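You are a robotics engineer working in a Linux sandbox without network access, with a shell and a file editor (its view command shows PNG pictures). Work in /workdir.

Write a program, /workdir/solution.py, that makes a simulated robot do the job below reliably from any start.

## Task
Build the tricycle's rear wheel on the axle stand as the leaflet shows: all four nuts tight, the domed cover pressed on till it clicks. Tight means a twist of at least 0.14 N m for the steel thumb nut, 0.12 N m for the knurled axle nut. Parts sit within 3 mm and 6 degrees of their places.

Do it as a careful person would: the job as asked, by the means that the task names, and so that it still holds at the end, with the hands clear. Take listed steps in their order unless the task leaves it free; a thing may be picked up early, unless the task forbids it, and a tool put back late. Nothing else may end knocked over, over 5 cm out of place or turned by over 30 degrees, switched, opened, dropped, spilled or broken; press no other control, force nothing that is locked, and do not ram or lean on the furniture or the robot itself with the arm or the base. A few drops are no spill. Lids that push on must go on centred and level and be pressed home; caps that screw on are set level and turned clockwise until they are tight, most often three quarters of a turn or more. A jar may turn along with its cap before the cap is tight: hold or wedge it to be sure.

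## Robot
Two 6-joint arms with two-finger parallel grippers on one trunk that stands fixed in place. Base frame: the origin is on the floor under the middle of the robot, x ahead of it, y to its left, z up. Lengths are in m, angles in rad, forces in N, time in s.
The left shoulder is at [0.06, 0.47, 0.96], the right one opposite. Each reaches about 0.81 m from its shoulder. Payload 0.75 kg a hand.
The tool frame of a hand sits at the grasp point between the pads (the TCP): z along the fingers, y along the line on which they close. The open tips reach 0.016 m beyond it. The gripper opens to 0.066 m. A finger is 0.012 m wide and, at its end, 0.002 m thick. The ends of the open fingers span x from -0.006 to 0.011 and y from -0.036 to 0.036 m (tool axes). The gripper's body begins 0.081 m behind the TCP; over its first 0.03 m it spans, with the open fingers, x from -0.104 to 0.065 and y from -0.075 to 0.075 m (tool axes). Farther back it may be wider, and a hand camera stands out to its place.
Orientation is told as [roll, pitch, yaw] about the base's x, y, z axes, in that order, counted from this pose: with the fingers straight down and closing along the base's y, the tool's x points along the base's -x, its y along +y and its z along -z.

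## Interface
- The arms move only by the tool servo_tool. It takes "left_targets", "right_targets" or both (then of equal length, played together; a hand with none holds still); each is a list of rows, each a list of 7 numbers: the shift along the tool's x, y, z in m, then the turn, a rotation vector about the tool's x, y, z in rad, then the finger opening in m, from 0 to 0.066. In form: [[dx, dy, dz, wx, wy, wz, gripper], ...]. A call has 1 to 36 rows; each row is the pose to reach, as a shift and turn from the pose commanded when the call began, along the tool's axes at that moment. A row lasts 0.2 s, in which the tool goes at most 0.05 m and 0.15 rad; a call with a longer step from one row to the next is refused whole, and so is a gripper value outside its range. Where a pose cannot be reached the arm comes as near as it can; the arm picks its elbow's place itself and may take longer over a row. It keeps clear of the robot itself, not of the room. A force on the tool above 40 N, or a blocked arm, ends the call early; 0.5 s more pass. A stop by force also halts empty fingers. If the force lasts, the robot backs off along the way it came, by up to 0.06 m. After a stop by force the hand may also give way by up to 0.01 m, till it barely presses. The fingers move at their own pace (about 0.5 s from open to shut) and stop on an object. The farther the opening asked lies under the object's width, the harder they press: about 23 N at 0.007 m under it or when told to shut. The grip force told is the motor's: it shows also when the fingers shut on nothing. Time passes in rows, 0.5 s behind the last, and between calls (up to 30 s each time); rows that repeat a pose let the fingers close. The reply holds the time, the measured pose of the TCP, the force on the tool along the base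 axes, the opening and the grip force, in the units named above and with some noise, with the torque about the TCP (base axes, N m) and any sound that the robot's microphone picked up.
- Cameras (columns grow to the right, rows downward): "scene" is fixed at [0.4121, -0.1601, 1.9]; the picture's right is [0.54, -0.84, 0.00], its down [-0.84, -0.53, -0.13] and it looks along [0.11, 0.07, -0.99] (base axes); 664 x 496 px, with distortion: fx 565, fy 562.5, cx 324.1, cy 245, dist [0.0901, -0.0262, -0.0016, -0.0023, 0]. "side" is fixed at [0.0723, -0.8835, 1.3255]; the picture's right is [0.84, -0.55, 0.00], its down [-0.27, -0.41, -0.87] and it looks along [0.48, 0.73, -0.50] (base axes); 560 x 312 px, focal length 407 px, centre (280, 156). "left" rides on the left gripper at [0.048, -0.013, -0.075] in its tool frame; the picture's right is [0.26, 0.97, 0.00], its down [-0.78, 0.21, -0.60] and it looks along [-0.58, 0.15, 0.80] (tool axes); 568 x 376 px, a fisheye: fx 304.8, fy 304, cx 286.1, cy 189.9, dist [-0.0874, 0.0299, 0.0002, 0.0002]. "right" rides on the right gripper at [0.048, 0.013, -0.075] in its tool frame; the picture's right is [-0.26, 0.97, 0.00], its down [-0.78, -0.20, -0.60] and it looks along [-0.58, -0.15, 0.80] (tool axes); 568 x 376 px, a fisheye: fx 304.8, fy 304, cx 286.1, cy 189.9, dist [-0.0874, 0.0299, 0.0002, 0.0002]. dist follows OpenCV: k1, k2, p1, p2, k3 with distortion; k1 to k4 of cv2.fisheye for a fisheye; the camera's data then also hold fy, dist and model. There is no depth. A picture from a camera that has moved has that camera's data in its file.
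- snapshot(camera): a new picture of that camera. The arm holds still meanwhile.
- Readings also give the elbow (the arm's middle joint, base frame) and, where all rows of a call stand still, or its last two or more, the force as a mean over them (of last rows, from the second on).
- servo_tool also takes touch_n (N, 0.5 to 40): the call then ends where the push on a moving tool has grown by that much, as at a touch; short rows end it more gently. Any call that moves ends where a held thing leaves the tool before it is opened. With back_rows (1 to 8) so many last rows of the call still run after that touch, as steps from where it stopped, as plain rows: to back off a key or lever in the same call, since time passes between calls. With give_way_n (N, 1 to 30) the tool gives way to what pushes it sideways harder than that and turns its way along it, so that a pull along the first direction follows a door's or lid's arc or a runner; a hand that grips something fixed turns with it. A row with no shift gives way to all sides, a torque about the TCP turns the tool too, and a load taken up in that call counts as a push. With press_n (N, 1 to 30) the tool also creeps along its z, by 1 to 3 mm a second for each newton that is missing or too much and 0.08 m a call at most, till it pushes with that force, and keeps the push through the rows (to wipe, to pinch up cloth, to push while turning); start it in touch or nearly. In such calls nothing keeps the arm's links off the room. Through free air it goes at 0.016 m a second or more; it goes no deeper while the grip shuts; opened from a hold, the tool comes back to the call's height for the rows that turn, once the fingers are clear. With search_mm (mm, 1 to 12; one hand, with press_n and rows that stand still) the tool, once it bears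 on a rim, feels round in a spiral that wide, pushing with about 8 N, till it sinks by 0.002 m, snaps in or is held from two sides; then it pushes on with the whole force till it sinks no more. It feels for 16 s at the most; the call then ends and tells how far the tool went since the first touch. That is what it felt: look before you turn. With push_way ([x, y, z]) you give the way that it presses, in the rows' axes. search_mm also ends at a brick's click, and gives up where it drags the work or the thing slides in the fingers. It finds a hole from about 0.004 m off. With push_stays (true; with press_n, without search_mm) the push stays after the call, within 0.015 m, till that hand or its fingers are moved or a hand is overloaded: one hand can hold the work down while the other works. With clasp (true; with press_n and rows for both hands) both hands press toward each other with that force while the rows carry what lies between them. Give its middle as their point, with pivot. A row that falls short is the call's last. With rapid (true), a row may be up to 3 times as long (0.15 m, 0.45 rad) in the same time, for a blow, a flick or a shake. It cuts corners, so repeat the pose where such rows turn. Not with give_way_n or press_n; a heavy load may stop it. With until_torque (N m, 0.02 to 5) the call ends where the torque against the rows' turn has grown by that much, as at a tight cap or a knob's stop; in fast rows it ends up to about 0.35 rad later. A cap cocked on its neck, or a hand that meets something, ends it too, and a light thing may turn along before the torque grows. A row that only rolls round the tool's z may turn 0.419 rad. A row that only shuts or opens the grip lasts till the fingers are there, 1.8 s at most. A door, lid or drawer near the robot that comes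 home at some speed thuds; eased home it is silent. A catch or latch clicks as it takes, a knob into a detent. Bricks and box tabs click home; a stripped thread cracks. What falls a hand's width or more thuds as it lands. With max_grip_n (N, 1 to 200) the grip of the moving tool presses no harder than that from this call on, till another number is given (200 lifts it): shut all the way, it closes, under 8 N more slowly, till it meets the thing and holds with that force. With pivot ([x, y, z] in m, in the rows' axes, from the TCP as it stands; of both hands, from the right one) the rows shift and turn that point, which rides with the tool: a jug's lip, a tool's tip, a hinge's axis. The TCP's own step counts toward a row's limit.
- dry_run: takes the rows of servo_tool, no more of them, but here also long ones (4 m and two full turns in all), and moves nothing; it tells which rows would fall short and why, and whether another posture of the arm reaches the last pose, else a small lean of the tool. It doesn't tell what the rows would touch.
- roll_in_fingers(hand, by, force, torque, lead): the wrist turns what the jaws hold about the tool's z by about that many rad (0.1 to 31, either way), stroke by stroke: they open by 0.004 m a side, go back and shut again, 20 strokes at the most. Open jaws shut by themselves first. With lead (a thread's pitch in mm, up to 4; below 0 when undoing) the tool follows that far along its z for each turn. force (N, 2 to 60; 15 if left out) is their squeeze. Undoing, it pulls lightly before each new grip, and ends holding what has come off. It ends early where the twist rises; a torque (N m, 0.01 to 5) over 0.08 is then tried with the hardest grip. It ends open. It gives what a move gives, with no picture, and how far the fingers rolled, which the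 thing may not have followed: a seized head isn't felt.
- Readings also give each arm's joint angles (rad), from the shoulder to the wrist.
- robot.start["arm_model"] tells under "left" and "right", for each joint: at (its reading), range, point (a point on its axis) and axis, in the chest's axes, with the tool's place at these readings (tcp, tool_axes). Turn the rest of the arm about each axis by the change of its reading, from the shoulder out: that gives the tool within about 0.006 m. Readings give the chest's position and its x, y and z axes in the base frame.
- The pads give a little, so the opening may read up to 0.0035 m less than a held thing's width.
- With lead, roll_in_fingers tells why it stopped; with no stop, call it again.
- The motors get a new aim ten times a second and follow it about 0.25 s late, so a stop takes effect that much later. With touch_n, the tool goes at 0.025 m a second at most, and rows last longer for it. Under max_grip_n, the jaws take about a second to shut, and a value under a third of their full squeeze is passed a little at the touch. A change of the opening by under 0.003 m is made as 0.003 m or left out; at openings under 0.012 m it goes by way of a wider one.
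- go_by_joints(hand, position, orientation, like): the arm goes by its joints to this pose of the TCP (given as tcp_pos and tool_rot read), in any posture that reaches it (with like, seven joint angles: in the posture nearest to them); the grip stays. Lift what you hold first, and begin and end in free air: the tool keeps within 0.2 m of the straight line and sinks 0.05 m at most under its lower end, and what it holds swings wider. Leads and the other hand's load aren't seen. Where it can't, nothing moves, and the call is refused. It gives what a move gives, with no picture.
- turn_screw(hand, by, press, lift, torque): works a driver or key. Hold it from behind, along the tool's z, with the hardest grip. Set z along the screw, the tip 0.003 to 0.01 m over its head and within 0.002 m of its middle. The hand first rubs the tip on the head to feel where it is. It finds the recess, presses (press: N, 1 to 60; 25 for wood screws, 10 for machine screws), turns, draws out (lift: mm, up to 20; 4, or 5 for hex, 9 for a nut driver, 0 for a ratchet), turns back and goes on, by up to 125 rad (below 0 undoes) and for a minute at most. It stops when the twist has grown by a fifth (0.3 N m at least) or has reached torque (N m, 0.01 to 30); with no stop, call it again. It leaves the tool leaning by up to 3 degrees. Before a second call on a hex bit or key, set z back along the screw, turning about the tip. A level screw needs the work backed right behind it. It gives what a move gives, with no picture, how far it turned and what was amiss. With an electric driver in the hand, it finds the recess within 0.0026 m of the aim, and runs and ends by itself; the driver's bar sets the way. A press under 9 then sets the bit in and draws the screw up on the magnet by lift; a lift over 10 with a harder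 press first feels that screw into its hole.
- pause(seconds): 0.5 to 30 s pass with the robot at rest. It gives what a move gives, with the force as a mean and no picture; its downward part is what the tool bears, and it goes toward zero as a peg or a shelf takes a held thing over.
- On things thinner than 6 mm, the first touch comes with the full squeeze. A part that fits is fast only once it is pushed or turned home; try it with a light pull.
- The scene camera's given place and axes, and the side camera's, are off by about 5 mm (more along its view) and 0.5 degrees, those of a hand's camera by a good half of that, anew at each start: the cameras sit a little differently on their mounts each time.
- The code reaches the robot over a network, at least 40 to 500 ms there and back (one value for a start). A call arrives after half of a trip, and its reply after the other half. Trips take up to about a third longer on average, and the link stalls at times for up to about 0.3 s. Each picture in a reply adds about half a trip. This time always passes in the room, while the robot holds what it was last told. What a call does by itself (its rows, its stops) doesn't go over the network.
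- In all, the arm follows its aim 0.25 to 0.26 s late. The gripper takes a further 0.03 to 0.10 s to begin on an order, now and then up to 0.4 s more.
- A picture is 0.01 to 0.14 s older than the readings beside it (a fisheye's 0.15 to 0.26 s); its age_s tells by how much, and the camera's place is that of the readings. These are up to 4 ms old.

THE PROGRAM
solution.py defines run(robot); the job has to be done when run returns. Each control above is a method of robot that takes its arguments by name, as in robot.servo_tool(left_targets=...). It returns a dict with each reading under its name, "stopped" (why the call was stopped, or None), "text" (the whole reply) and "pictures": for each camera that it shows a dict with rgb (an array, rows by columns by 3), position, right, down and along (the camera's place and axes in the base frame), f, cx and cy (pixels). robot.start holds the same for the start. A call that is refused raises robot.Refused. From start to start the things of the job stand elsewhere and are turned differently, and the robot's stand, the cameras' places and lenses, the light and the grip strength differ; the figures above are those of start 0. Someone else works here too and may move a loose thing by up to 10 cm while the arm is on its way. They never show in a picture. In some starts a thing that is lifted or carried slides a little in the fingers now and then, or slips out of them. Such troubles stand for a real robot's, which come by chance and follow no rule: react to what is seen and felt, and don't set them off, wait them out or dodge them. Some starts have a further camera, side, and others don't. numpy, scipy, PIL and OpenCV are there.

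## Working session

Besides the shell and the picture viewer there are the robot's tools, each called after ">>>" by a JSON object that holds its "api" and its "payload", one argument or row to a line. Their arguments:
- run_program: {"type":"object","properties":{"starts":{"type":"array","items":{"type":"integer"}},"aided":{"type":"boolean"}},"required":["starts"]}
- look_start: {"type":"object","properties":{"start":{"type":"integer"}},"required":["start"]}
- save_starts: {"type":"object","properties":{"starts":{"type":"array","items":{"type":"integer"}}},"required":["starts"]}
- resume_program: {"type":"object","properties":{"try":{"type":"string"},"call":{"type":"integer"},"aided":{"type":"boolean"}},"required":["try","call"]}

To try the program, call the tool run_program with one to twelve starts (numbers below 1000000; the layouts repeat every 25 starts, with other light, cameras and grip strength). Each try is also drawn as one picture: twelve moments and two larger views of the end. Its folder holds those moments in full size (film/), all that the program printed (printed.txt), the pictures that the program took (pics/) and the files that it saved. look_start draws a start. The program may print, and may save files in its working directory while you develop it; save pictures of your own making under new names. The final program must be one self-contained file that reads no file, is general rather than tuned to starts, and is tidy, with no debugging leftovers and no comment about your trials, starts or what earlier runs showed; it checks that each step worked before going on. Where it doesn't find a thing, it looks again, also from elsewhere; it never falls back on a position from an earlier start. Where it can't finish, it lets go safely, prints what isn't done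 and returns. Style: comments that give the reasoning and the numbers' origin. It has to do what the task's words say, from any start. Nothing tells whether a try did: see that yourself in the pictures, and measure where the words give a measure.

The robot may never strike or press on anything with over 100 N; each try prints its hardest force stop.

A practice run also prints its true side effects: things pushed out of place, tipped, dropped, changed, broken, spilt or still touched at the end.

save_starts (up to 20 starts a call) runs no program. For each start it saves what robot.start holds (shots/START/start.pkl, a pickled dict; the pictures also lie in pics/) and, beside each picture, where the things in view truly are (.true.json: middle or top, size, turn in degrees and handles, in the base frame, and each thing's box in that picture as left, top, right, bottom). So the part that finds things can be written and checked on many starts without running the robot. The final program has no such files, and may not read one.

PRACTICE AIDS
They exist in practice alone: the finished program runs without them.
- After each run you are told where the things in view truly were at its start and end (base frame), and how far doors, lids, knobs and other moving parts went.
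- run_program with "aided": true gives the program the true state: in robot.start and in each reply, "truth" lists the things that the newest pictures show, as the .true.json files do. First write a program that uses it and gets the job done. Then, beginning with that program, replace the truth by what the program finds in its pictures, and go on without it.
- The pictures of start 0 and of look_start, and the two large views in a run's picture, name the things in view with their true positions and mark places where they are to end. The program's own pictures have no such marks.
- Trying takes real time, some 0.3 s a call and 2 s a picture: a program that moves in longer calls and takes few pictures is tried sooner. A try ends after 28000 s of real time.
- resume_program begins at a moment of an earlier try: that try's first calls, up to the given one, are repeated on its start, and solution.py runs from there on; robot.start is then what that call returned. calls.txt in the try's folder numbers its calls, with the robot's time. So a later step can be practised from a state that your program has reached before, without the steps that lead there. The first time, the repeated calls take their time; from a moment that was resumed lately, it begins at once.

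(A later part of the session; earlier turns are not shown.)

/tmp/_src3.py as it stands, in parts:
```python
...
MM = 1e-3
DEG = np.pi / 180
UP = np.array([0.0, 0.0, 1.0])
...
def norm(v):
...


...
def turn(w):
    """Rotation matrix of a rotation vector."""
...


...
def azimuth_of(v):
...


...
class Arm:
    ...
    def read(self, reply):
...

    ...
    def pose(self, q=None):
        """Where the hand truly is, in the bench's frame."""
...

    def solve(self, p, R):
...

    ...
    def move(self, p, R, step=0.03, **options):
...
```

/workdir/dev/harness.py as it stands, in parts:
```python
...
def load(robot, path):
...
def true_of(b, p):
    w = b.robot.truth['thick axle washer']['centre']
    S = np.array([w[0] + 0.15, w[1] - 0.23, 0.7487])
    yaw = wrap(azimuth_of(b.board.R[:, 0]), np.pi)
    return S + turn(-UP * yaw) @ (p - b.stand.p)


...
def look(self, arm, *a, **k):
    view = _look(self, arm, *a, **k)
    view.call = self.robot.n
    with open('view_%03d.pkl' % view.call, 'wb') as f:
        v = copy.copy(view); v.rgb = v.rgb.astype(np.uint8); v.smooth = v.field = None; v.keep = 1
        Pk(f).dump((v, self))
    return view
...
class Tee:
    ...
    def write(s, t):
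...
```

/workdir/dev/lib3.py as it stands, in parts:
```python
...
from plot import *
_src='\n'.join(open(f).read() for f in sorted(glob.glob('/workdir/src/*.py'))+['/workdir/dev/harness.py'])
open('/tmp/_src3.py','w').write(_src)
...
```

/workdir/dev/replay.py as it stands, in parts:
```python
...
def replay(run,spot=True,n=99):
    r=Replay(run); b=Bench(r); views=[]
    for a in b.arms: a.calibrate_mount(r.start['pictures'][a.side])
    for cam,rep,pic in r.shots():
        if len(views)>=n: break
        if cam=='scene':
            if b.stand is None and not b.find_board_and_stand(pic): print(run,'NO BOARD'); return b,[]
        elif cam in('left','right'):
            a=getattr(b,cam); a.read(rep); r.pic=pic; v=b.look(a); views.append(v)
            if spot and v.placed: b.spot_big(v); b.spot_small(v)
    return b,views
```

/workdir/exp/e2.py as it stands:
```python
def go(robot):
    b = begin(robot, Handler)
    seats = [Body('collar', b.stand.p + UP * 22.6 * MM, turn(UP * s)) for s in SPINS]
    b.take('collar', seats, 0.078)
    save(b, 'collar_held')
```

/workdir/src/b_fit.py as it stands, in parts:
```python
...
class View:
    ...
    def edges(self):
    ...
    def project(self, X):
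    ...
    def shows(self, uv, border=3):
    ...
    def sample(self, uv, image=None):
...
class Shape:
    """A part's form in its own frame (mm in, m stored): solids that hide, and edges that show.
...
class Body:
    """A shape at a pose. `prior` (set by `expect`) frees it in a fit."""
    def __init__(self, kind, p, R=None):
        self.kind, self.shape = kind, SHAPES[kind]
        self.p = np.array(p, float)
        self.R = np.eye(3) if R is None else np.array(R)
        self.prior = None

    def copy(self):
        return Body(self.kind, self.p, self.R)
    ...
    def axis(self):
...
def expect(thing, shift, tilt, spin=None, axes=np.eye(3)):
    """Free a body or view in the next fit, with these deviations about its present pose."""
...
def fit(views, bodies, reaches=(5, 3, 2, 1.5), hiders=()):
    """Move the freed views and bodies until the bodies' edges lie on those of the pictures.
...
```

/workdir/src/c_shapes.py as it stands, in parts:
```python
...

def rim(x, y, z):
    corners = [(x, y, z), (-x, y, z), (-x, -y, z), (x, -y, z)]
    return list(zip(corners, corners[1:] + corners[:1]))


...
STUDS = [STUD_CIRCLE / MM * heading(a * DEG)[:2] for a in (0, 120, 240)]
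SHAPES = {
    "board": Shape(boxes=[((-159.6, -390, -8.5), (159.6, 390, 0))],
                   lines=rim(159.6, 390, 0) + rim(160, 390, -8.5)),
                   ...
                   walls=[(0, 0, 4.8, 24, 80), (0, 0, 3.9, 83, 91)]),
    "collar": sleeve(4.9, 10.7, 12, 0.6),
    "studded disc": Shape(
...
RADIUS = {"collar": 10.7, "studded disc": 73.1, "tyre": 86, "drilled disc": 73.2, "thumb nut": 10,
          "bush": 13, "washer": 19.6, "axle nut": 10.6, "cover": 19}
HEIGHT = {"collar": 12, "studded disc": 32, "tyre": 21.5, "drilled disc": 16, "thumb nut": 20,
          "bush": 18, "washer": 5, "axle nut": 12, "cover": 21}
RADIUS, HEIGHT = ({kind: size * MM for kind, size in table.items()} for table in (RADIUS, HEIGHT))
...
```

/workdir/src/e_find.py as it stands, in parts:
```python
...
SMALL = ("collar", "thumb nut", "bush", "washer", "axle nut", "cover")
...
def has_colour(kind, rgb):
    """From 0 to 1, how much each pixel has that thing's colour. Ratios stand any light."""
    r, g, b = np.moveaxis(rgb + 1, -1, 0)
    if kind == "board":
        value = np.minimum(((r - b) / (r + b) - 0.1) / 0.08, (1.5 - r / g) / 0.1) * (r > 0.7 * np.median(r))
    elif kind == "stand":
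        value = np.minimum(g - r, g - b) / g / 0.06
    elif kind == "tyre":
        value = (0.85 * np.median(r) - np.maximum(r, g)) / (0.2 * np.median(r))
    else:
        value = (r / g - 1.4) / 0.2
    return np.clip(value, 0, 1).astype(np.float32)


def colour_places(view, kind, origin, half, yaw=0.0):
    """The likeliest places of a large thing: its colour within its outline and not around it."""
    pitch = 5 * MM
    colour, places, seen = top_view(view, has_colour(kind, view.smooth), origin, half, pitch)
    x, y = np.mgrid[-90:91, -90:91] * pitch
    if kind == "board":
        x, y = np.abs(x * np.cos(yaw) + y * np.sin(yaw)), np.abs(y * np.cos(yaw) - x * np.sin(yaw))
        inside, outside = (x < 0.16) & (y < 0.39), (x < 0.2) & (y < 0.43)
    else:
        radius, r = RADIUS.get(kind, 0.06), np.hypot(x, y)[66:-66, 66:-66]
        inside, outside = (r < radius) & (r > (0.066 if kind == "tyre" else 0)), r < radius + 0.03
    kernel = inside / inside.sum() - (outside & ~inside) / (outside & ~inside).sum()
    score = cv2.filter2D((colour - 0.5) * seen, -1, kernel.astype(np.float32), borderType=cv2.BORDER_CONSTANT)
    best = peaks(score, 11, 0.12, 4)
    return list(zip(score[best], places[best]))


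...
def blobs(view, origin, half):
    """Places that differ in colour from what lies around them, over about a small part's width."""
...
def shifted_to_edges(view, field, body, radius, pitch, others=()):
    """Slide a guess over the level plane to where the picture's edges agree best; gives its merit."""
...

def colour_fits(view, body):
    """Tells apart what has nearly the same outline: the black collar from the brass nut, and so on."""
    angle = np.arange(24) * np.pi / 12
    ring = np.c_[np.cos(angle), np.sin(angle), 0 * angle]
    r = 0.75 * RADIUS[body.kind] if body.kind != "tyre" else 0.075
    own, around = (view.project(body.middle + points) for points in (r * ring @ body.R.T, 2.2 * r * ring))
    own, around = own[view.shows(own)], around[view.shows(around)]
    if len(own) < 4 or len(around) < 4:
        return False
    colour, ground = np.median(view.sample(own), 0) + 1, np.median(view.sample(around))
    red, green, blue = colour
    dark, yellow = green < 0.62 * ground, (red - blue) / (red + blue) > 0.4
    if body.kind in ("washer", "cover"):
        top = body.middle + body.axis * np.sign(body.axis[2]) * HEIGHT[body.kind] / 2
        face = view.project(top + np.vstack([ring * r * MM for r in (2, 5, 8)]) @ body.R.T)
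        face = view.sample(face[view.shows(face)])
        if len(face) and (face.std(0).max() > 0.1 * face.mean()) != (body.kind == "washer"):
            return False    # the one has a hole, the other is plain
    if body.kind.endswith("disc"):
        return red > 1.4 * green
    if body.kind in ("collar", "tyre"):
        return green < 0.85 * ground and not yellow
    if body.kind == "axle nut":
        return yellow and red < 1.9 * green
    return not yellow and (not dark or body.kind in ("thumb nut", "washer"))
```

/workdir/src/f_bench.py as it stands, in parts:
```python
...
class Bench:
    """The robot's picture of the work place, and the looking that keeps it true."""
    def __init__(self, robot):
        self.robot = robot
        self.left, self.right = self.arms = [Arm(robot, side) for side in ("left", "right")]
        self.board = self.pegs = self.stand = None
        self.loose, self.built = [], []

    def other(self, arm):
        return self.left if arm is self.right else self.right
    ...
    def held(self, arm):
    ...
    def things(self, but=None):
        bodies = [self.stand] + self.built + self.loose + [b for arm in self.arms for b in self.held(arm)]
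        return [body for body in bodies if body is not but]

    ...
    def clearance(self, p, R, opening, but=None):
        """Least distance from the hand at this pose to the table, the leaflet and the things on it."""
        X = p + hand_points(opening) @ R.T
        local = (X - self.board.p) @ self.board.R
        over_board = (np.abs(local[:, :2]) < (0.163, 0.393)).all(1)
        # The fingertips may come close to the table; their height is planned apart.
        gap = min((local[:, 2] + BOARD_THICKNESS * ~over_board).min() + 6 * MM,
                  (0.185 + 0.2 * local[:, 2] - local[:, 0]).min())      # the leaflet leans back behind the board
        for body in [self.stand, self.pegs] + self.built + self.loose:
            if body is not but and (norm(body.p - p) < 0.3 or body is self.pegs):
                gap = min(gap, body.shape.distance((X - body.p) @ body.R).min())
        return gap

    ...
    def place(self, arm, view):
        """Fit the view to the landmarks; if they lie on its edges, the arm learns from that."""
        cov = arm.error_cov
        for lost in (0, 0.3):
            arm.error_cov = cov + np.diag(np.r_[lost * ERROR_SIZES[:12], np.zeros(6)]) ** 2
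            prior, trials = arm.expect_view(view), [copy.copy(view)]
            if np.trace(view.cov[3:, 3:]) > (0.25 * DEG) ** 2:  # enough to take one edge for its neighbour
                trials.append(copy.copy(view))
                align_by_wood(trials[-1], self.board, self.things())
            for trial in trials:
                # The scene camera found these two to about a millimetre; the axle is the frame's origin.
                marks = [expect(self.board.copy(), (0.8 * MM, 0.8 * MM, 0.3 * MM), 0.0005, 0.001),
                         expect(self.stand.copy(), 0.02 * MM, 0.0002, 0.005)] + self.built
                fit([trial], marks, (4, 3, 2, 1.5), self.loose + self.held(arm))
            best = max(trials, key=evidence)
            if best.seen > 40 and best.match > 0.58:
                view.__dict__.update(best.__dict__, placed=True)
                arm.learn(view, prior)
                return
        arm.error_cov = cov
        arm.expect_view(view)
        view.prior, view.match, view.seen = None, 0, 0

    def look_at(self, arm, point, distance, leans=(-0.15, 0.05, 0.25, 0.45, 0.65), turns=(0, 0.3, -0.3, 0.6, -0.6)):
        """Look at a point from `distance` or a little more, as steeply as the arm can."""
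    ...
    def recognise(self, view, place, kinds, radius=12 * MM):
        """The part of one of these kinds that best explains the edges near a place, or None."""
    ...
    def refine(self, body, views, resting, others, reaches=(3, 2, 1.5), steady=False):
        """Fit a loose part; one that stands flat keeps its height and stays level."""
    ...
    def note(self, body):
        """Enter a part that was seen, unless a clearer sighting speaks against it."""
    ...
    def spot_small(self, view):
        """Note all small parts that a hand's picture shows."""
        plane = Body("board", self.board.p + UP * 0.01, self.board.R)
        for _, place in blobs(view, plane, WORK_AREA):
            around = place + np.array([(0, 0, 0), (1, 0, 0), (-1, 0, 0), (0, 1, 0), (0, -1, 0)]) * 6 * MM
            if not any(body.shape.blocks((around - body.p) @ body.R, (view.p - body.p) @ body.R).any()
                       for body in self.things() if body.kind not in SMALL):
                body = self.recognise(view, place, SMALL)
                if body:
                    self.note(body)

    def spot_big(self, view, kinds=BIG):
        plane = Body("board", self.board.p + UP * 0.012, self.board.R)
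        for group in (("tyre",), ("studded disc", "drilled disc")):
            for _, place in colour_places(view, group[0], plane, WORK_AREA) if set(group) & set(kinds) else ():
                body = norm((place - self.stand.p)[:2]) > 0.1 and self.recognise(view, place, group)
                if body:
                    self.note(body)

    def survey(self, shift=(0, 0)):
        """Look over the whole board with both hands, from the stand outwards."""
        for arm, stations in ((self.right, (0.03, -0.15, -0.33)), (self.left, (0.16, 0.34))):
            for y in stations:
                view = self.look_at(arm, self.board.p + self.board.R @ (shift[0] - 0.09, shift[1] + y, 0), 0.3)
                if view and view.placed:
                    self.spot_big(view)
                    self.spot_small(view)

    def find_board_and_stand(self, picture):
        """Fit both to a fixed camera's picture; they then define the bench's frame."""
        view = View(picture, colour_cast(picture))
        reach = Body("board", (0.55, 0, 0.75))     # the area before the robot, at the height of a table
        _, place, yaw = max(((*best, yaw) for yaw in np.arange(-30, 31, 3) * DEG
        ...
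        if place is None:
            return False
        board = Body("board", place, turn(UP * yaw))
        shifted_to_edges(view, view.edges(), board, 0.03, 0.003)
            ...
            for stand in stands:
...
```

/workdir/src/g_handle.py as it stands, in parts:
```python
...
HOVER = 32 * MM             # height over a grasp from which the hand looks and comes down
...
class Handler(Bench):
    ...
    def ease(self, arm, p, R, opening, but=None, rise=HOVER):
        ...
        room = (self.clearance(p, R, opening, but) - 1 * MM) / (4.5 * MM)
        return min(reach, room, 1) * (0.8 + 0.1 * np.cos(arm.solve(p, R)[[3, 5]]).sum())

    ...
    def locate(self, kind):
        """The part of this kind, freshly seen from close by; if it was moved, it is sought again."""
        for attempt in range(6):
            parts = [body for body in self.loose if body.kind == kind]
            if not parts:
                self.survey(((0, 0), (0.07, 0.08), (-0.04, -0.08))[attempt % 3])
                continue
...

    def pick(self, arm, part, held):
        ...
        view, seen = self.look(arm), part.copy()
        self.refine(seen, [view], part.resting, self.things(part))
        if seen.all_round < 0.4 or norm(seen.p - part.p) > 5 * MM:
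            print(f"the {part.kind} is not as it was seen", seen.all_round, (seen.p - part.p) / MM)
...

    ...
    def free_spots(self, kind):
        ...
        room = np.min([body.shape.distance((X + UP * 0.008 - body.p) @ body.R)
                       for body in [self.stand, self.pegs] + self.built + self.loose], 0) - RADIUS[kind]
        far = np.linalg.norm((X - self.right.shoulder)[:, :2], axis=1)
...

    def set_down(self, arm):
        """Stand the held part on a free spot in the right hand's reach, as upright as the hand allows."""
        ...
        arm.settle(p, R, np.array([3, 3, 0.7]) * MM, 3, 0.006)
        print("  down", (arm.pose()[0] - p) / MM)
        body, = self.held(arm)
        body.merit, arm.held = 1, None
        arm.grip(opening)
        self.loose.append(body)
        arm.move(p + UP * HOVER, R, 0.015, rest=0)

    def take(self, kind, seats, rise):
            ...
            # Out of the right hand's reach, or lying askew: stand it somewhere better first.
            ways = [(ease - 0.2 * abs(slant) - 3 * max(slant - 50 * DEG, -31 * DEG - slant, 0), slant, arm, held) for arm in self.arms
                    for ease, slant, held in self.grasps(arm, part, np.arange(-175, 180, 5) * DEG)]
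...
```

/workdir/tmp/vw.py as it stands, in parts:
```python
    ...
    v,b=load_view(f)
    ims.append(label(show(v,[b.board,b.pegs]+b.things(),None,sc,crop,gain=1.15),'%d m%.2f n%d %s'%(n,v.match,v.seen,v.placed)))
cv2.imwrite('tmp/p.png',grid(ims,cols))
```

View /workdir/tmp/p.png

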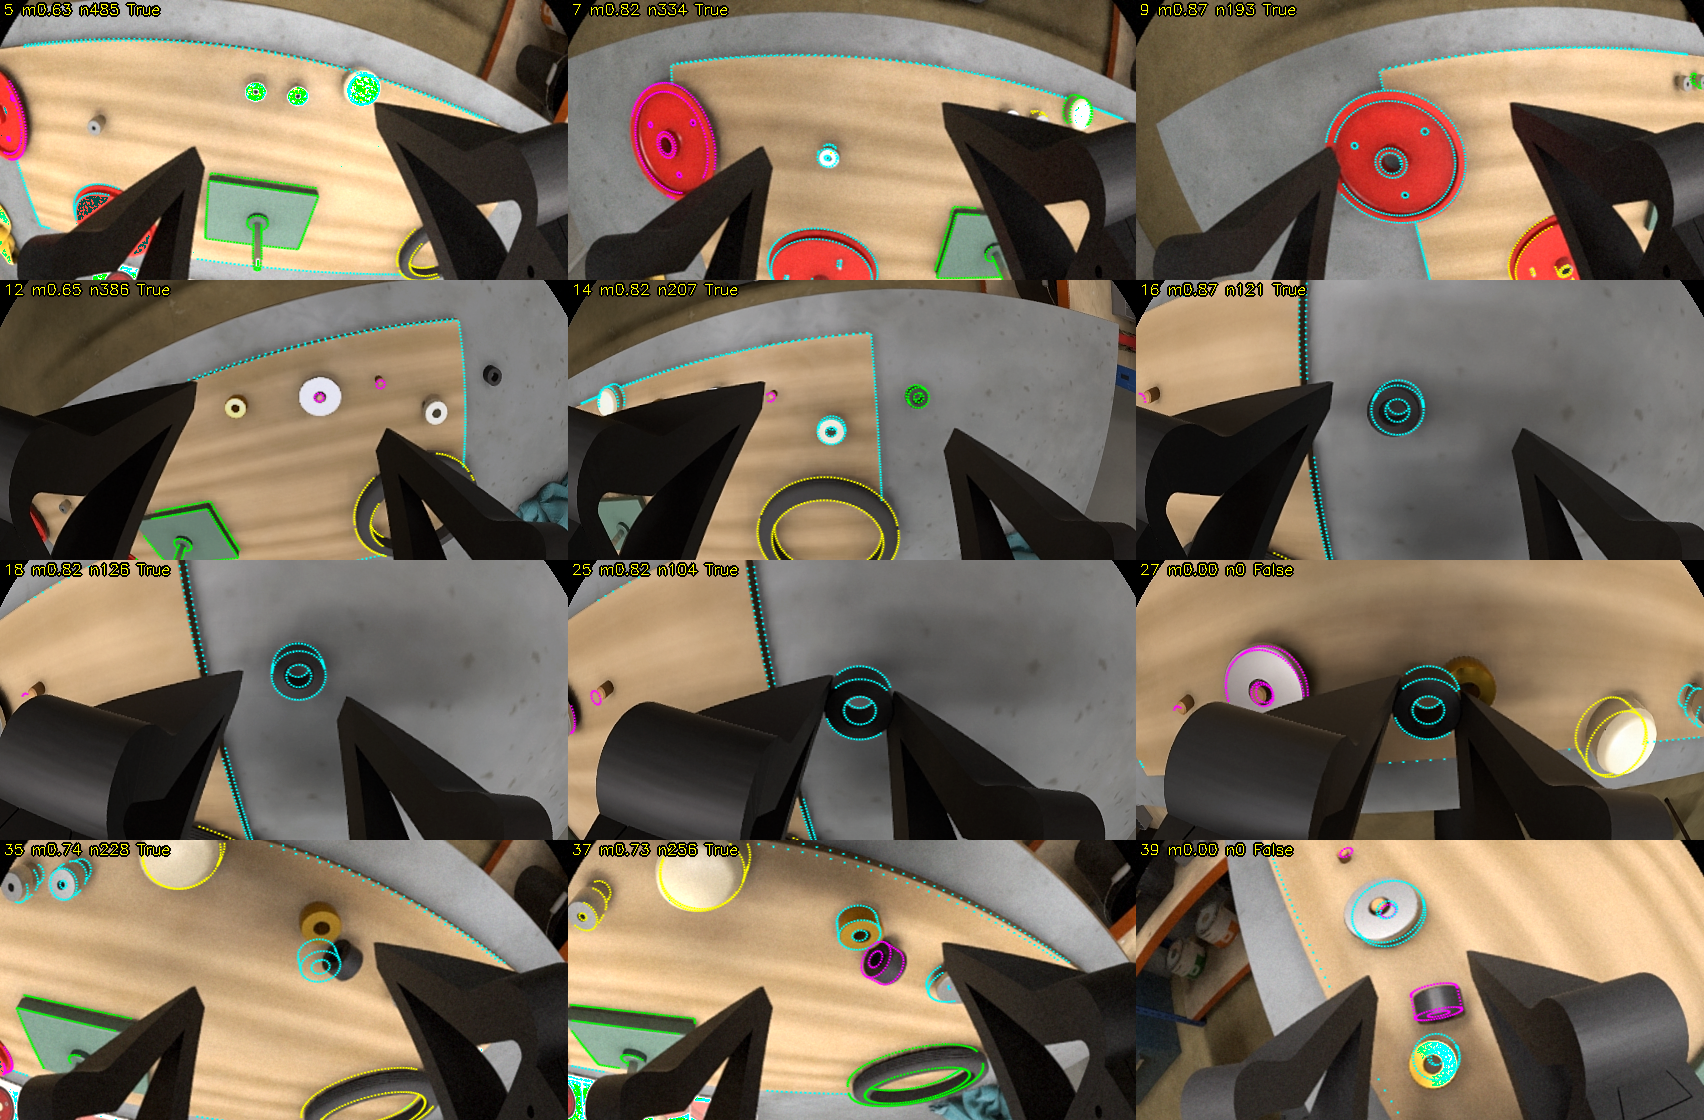

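```bash
cd /workdir; python3 - <<'E'
p='src/c_shapes.py'; s=open(p).read()
old=s[s.index('    "board": Shape('):s.index('    "collar": sleeve')]
new='''    "board": Shape(**BOARD),
    "stand": Shape(**STAND),
    "fixture": Shape(**{name: BOARD.get(name, []) + STAND[name] for name in STAND}),
'''
s=s.replace(old,new)
s=s.replace('''SHAPES = {
''','''# The stand and two pegs are fixed on the board; all share the board's frame.
AXLE = np.array([40.0, 0, 0]) * MM
BOARD = dict(boxes=[((-159.6, -390, -8.5), (159.6, 390, 0))], lines=rim(0, 159.6, 390, 0) + rim(0, 160, 390, -8.5))
STAND = dict(boxes=[((-9.6, -64.8, 0), (89.6, 64.8, 14.6))], lines=rim(40, 49.6, 64.8, 14.6) + rim(40, 50, 65, 0),
             tubes=[(40, 0, 0, 13.1, 14, 22.6), (40, 0, 0, 4.8, 22, 81), (40, 0, 0, 2.9, 80, 92.8),
                    (-110, 230, 0, 4.2, 0, 13), (-110, 290, 0, 4.2, 0, 13)],
             rings=[(40, 0, 13.1, 22.6), (40, 0, 2.9, 92.8), (-110, 290, 4.2, 13)],
             walls=[(40, 0, 4.8, 24, 80), (40, 0, 3.9, 83, 91), (-110, 290, 4.2, 0, 13)])
SHAPES = {
''')
s=s.replace('''def rim(x, y, z):
    corners = [(x, y, z), (-x, y, z), (-x, -y, z), (x, -y, z)]''','''def rim(middle, x, y, z):
    corners = [(middle + x, y, z), (middle - x, y, z), (middle - x, -y, z), (middle + x, -y, z)]''')
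open(p,'w').write(s)

p='src/f_bench.py'; s=open(p).read()
s=s.replace("self.board = self.pegs = self.stand = None","self.board = self.stand = self.axle = None")
s=s.replace("[self.stand, self.pegs]","[self.stand]").replace("(norm(body.p - p) < 0.3 or body is self.pegs)","(norm(body.p - p) < 0.3 or body is self.stand)")
old=s[s.index('        board = Body("board", place, turn(UP * yaw))'):s.index("        self.spot_big(view)\n        return True")]
new='''        fixture = Body("fixture", place, turn(UP * yaw))
        shifted_to_edges(view, view.edges(), fixture, 0.03, 0.003)
        fit([view], [expect(fixture, (0.02, 0.02, 0.005), 0.002, 0.05)], (8, 5, 3, 2, 1.5))
        # The board is level, which the camera's given pose misses by a little.
        fixture.R = turn(UP * azimuth_of(fixture.R[:, 0]))
        fit([expect(view, 0.008, 0.7 * DEG)], [expect(fixture, (0.01, 0.01, 1e-5), 1e-4, 0.05)], (3, 2, 1.5))
        if fixture.all_round < 0.4:
            return False
        self.board, self.stand = (Body(kind, fixture.p, fixture.R) for kind in ("board", "stand"))
        self.axle = fixture.p + fixture.R @ AXLE
'''
s=s.replace(old,new)
s=s.replace('''    def find_board_and_stand(self, picture):
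        """Fit both to a fixed camera's picture; they then define the bench's frame."""''','''    def find_board(self, picture):
        """Fit the board and the stand to a fixed camera's picture; they then define the bench's frame."""''')
s=s.replace("norm((place - self.stand.p)[:2]) > 0.1","norm((place - self.axle)[:2]) > 0.1")
old=s[s.index("            for trial in trials:"):s.index("            best = max(trials")]
new='''            for trial in trials:
                near = [body for body in self.loose if norm(body.p - view.p) < 0.3 and body.resting]
                # Loose parts tie the pictures together where little else shows, but only loosely.
                marks = [expect(body.copy(), (1 * MM, 1 * MM, 0.3 * MM), 0.003, 0.02) for body in near]
                fit([trial], [self.board, self.stand] + self.built + marks, (4, 3, 2, 1.5),
                    [body for body in self.loose if body not in near] + self.held(arm))
'''
s=s.replace(old,new)
s=s.replace("if best.seen > 40 and best.match > 0.58:","if best.seen > 40 and best.match > 0.55:")
old=s[s.index("    def survey(self"):s.index("    def find_board(")]
new='''    def survey(self):
        """Look over the whole board with both hands, and from other places while parts are missing."""
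        self.strange = []
        for x, shift in ((-0.09, 0), (-0.03, 0.08), (-0.12, -0.08)):
            for arm, stations in ((self.right, (0.03, -0.15, -0.33)), (self.left, (0.16, 0.34))):
                views = [self.look_at(arm, self.board.p + self.board.R @ (x, shift + y, 0), 0.3) for y in stations]
                for view in filter(None, views):
                    self.place(arm, view)   # again, with what the later pictures have taught
                    if view.placed:
                        self.spot_big(view)
                        self.spot_small(view)
            if len(self.loose + self.built) + sum(bool(arm.held) for arm in self.arms) == 11:
                return

'''
s=s.replace(old,new)
s=s.replace("        self.loose, self.built = [], []\n","        self.loose, self.built = [], []\n        self.strange = []       # places where something showed that could not be made out\n")
s=s.replace('''                body = self.recognise(view, place, SMALL)
                if body:
                    self.note(body)
''','''                body = self.recognise(view, place, SMALL)
                if body:
                    self.note(body)
                elif score > 0.17:
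                    self.strange.append(place)
''').replace("for _, place in blobs(","for score, place in blobs(")
open(p,'w').write(s)

p='src/b_fit.py'; s=open(p).read()
s=s.replace("        self.prior = None\n\n    def copy","        self.prior, self.resting, self.merit = None, False, 0.0\n\n    def copy")
open(p,'w').write(s)

p='src/e_find.py'; s=open(p).read()
s=s.replace('''    elif kind == "stand":
        value = np.minimum(g - r, g - b) / g / 0.06
''','')
s=s.replace("radius, r = RADIUS.get(kind, 0.06), np","radius, r = RADIUS[kind], np")
old=s[s.index("def colour_fits("):]
new='''def colour_fits(view, body):
    """Tells apart what has nearly the same outline: the black collar from the brass nut, and so on."""
    angle = np.arange(24) * np.pi / 12
    ring = np.c_[np.cos(angle), np.sin(angle), 0 * angle]

    def colours(X):
        uv = view.project(X)
        return view.sample(uv[view.shows(uv)]) + 1

    # The upper face shows a part's own colour; the sides of bright metal mirror the wood.
    face = body.middle + body.axis * np.sign(body.axis[2]) * HEIGHT[body.kind] / 2 * (abs(body.axis[2]) > 0.5)
    r = RADIUS[body.kind] * (0.88 if body.kind == "tyre" else 0.7)
    own, around = colours(face + r * ring @ body.R.T), colours(body.middle + 2.4 * r * ring)
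    if len(own) < 4 or len(around) < 4:
        return False
    red, green, blue = np.median(own, 0)
    light, yellow = green / np.median(around), (green - blue) / (green + blue)
    if body.kind.endswith("disc"):
        return red > 1.4 * green
    if body.kind in ("collar", "tyre"):
        return light < 0.9 and yellow < 0.22
    if body.kind == "axle nut":
        return red < 1.9 * green and (yellow > 0.09 or green > 235)     # glare bleaches the brass
    if body.kind in ("washer", "cover"):
        middle = colours(face + np.vstack([ring * r * MM for r in (2, 5, 8)]) @ body.R.T)
        if len(middle) and (middle.std(0).max() > 0.1 * middle.mean()) != (body.kind == "washer"):
            return False    # the one has a hole, the other is plain
    return yellow < 0.27 and (light > 0.62 or body.kind in ("thumb nut", "washer"))
'''
s=s.replace(old,new)
open(p,'w').write(s)

p='src/g_handle.py'; s=open(p).read()
s=s.replace("self.survey(((0, 0), (0.07, 0.08), (-0.04, -0.08))[attempt % 3])","self.survey()").replace("for attempt in range(6):","for _ in range(5):")
s=s.replace("[self.stand, self.pegs] + self.built + self.loose], 0) - RADIUS[kind]","[self.stand] + self.built + self.loose]\n                      + [np.linalg.norm(X - place, axis=1) - 0.015 for place in self.strange], 0) - RADIUS[kind]")
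s=s.replace("(0.8 + 0.1 * np.cos(arm.solve(p, R)[[3, 5]]).sum())","(0.6 + 0.2 * np.cos(arm.solve(p, R)[[3, 5]]).sum())")
s=s.replace("ease - 0.2 * abs(slant) - 3","ease - 0.5 * abs(slant - 30 * DEG) - 3")
s=s.replace('''self.refine(seen, [view], part.resting, self.things(part))
        if seen.all_round < 0.4''','''self.refine(seen, [view], part.resting, self.things(part), (6, 4, 3, 2, 1.5))
        if seen.match < 0.4''')
s=s.replace('''        print("  down", (arm.pose()[0] - p) / MM)
''','''        print("  down", (arm.pose()[0] - p) / MM)
        if arm.pose()[0][2] > p[2] + 4 * MM:    # something is in the way
            self.strange.append(p + R @ held.middle)
            arm.move(p + UP * HOVER, R, 0.015, rest=0)
            return self.set_down(arm)
''')
s=s.replace("        body.merit, arm.held = 1, None\n","        arm.held = None\n")
open(p,'w').write(s)
p='dev/harness.py'; s=open(p).read()
s=s.replace("(p - b.stand.p)","(p - b.axle)").replace("find_board_and_stand","find_board").replace("v.rgb = v.rgb.astype(np.uint8)","v.rgb = np.clip(v.rgb, 0, 255).astype(np.uint8)")
open(p,'w').write(s)
E
sed -i 's/b.board,b.pegs/b.board/' tmp/vw.py; sed -i 's/b.stand.p/b.axle/' exp/e2.py
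python3 - <<'E'
p='/workdir/dev/replay.py'; s=open(p).read()
s=s.replace("find_board_and_stand","find_board")
s=s.replace('''            if spot and v.placed: b.spot_big(v); b.spot_small(v)
''','''            v.arm=a
    for v in views*spot:
        b.place(v.arm,v)
        if v.placed: b.spot_big(v); b.spot_small(v)
''')
open(p,'w').write(s)
E
cat > tmp/t1.py <<'E'
import sys; sys.path.insert(0,'dev')
from lib3 import *
class R: pass
for s in range(int(sys.argv[1]),int(sys.argv[2])):
    r=R(); r.start=pickle.load(open(f'shots/{s}/start.pkl','rb')); b=Bench(r); b.spot_big=lambda v:print(s,'%.2f'%v.all_round,end=' ')
    print(b.find_board(r.start['pictures']['scene']) or (s,'FAIL'),end='; ')
E
python3 tmp/t1.py 0 25; echo; python3 tmp/v4.py runs/007_start{1,10,13,0,2,22} runs/009_start0
```

```text
0 0.60 True; 1 0.71 True; 2 0.73 True; 3 0.67 True; 4 0.56 True; 5 0.64 True; 6 0.58 True; 7 0.59 True; 8 0.78 True; 9 0.75 True; 10 0.74 True; 11 0.70 True; 12 0.75 True; 13 0.63 True; 14 0.64 True; 15 0.55 True; 16 0.61 True; 17 0.61 True; 18 0.71 True; 19 0.69 True; 20 0.65 True; 21 0.64 True; 22 0.65 True; 23 0.67 True; 24 0.63 True; 
runs/007_start1 14.9s
runs/007_start10 15.2s
runs/007_start13 16.2s
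   MISSING thumb nut [0.355, -0.357, 0.75] 180
   count 10 ['thumb nut', 'tyre', 'collar', 'washer', 'bush', 'cover', 'axle nut', 'studded disc', 'drilled disc', 'thumb nut']
runs/007_start0 17.7s
runs/007_start2 16.7s
runs/007_start22 17.7s
   MISSING washer [0.54, 0.08, 0.759] 0
   count 10 ['collar', 'tyre', 'bush', 'thumb nut', 'thumb nut', 'axle nut', 'studded disc', 'cover', 'drilled disc', 'thumb nut']
runs/009_start0 16.3s
   collar err [-2.8 -0.   0.2] tilt 0/0 m 0.91
   bush err [-2.2  0.6 -0.3] tilt 0/0 m 0.83
   MISSING washer [0.49, 0.13, 0.759] 0
   MISSING thumb nut [0.473, -0.091, 0.759] 0
   cover err [-2.   1.4  0.3] tilt 0/0 m 0.80
   count 9 ['cover', 'studded disc', 'thumb nut', 'drilled disc', 'thumb nut', 'collar', 'axle nut', 'bush', 'tyre']
```

```bash
cd /workdir; ls; wc -l src/*.py dev/*.py; cat build.sh; ls runs | tail -20
```

```text
build.sh
dev
exp
old
pics
runs
shots
solution.py
src
start0
tmp
   68 src/a_math.py
  297 src/b_fit.py
   79 src/c_shapes.py
  256 src/d_arm.py
  163 src/e_find.py
  265 src/f_bench.py
  217 src/g_handle.py
   66 dev/ba.py
  142 dev/harness.py
   76 dev/kin0.py
   23 dev/lib.py
   29 dev/lib2.py
   22 dev/lib3.py
   22 dev/plot.py
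   28 dev/replay.py
   39 dev/shapes_p.py
   38 dev/x2.py
   44 dev/x3.py
 1874 total
#!/bin/bash
# build.sh [experiment file]: with an experiment, the dev harness is appended
cd /workdir
if [ -n "$1" ]; then cat src/*.py dev/harness.py "$1" > solution.py; else cat src/*.py > solution.py; fi
python3 -c "import ast;ast.parse(open('solution.py').read())" && wc -l solution.py
003_start4
004_start0
005_start1
005_start12
005_start2
005_start24
006_start1
006_start10
006_start13
007_start0
007_start1
007_start10
007_start13
007_start2
007_start22
007_start4
007_start7
009_start0
```

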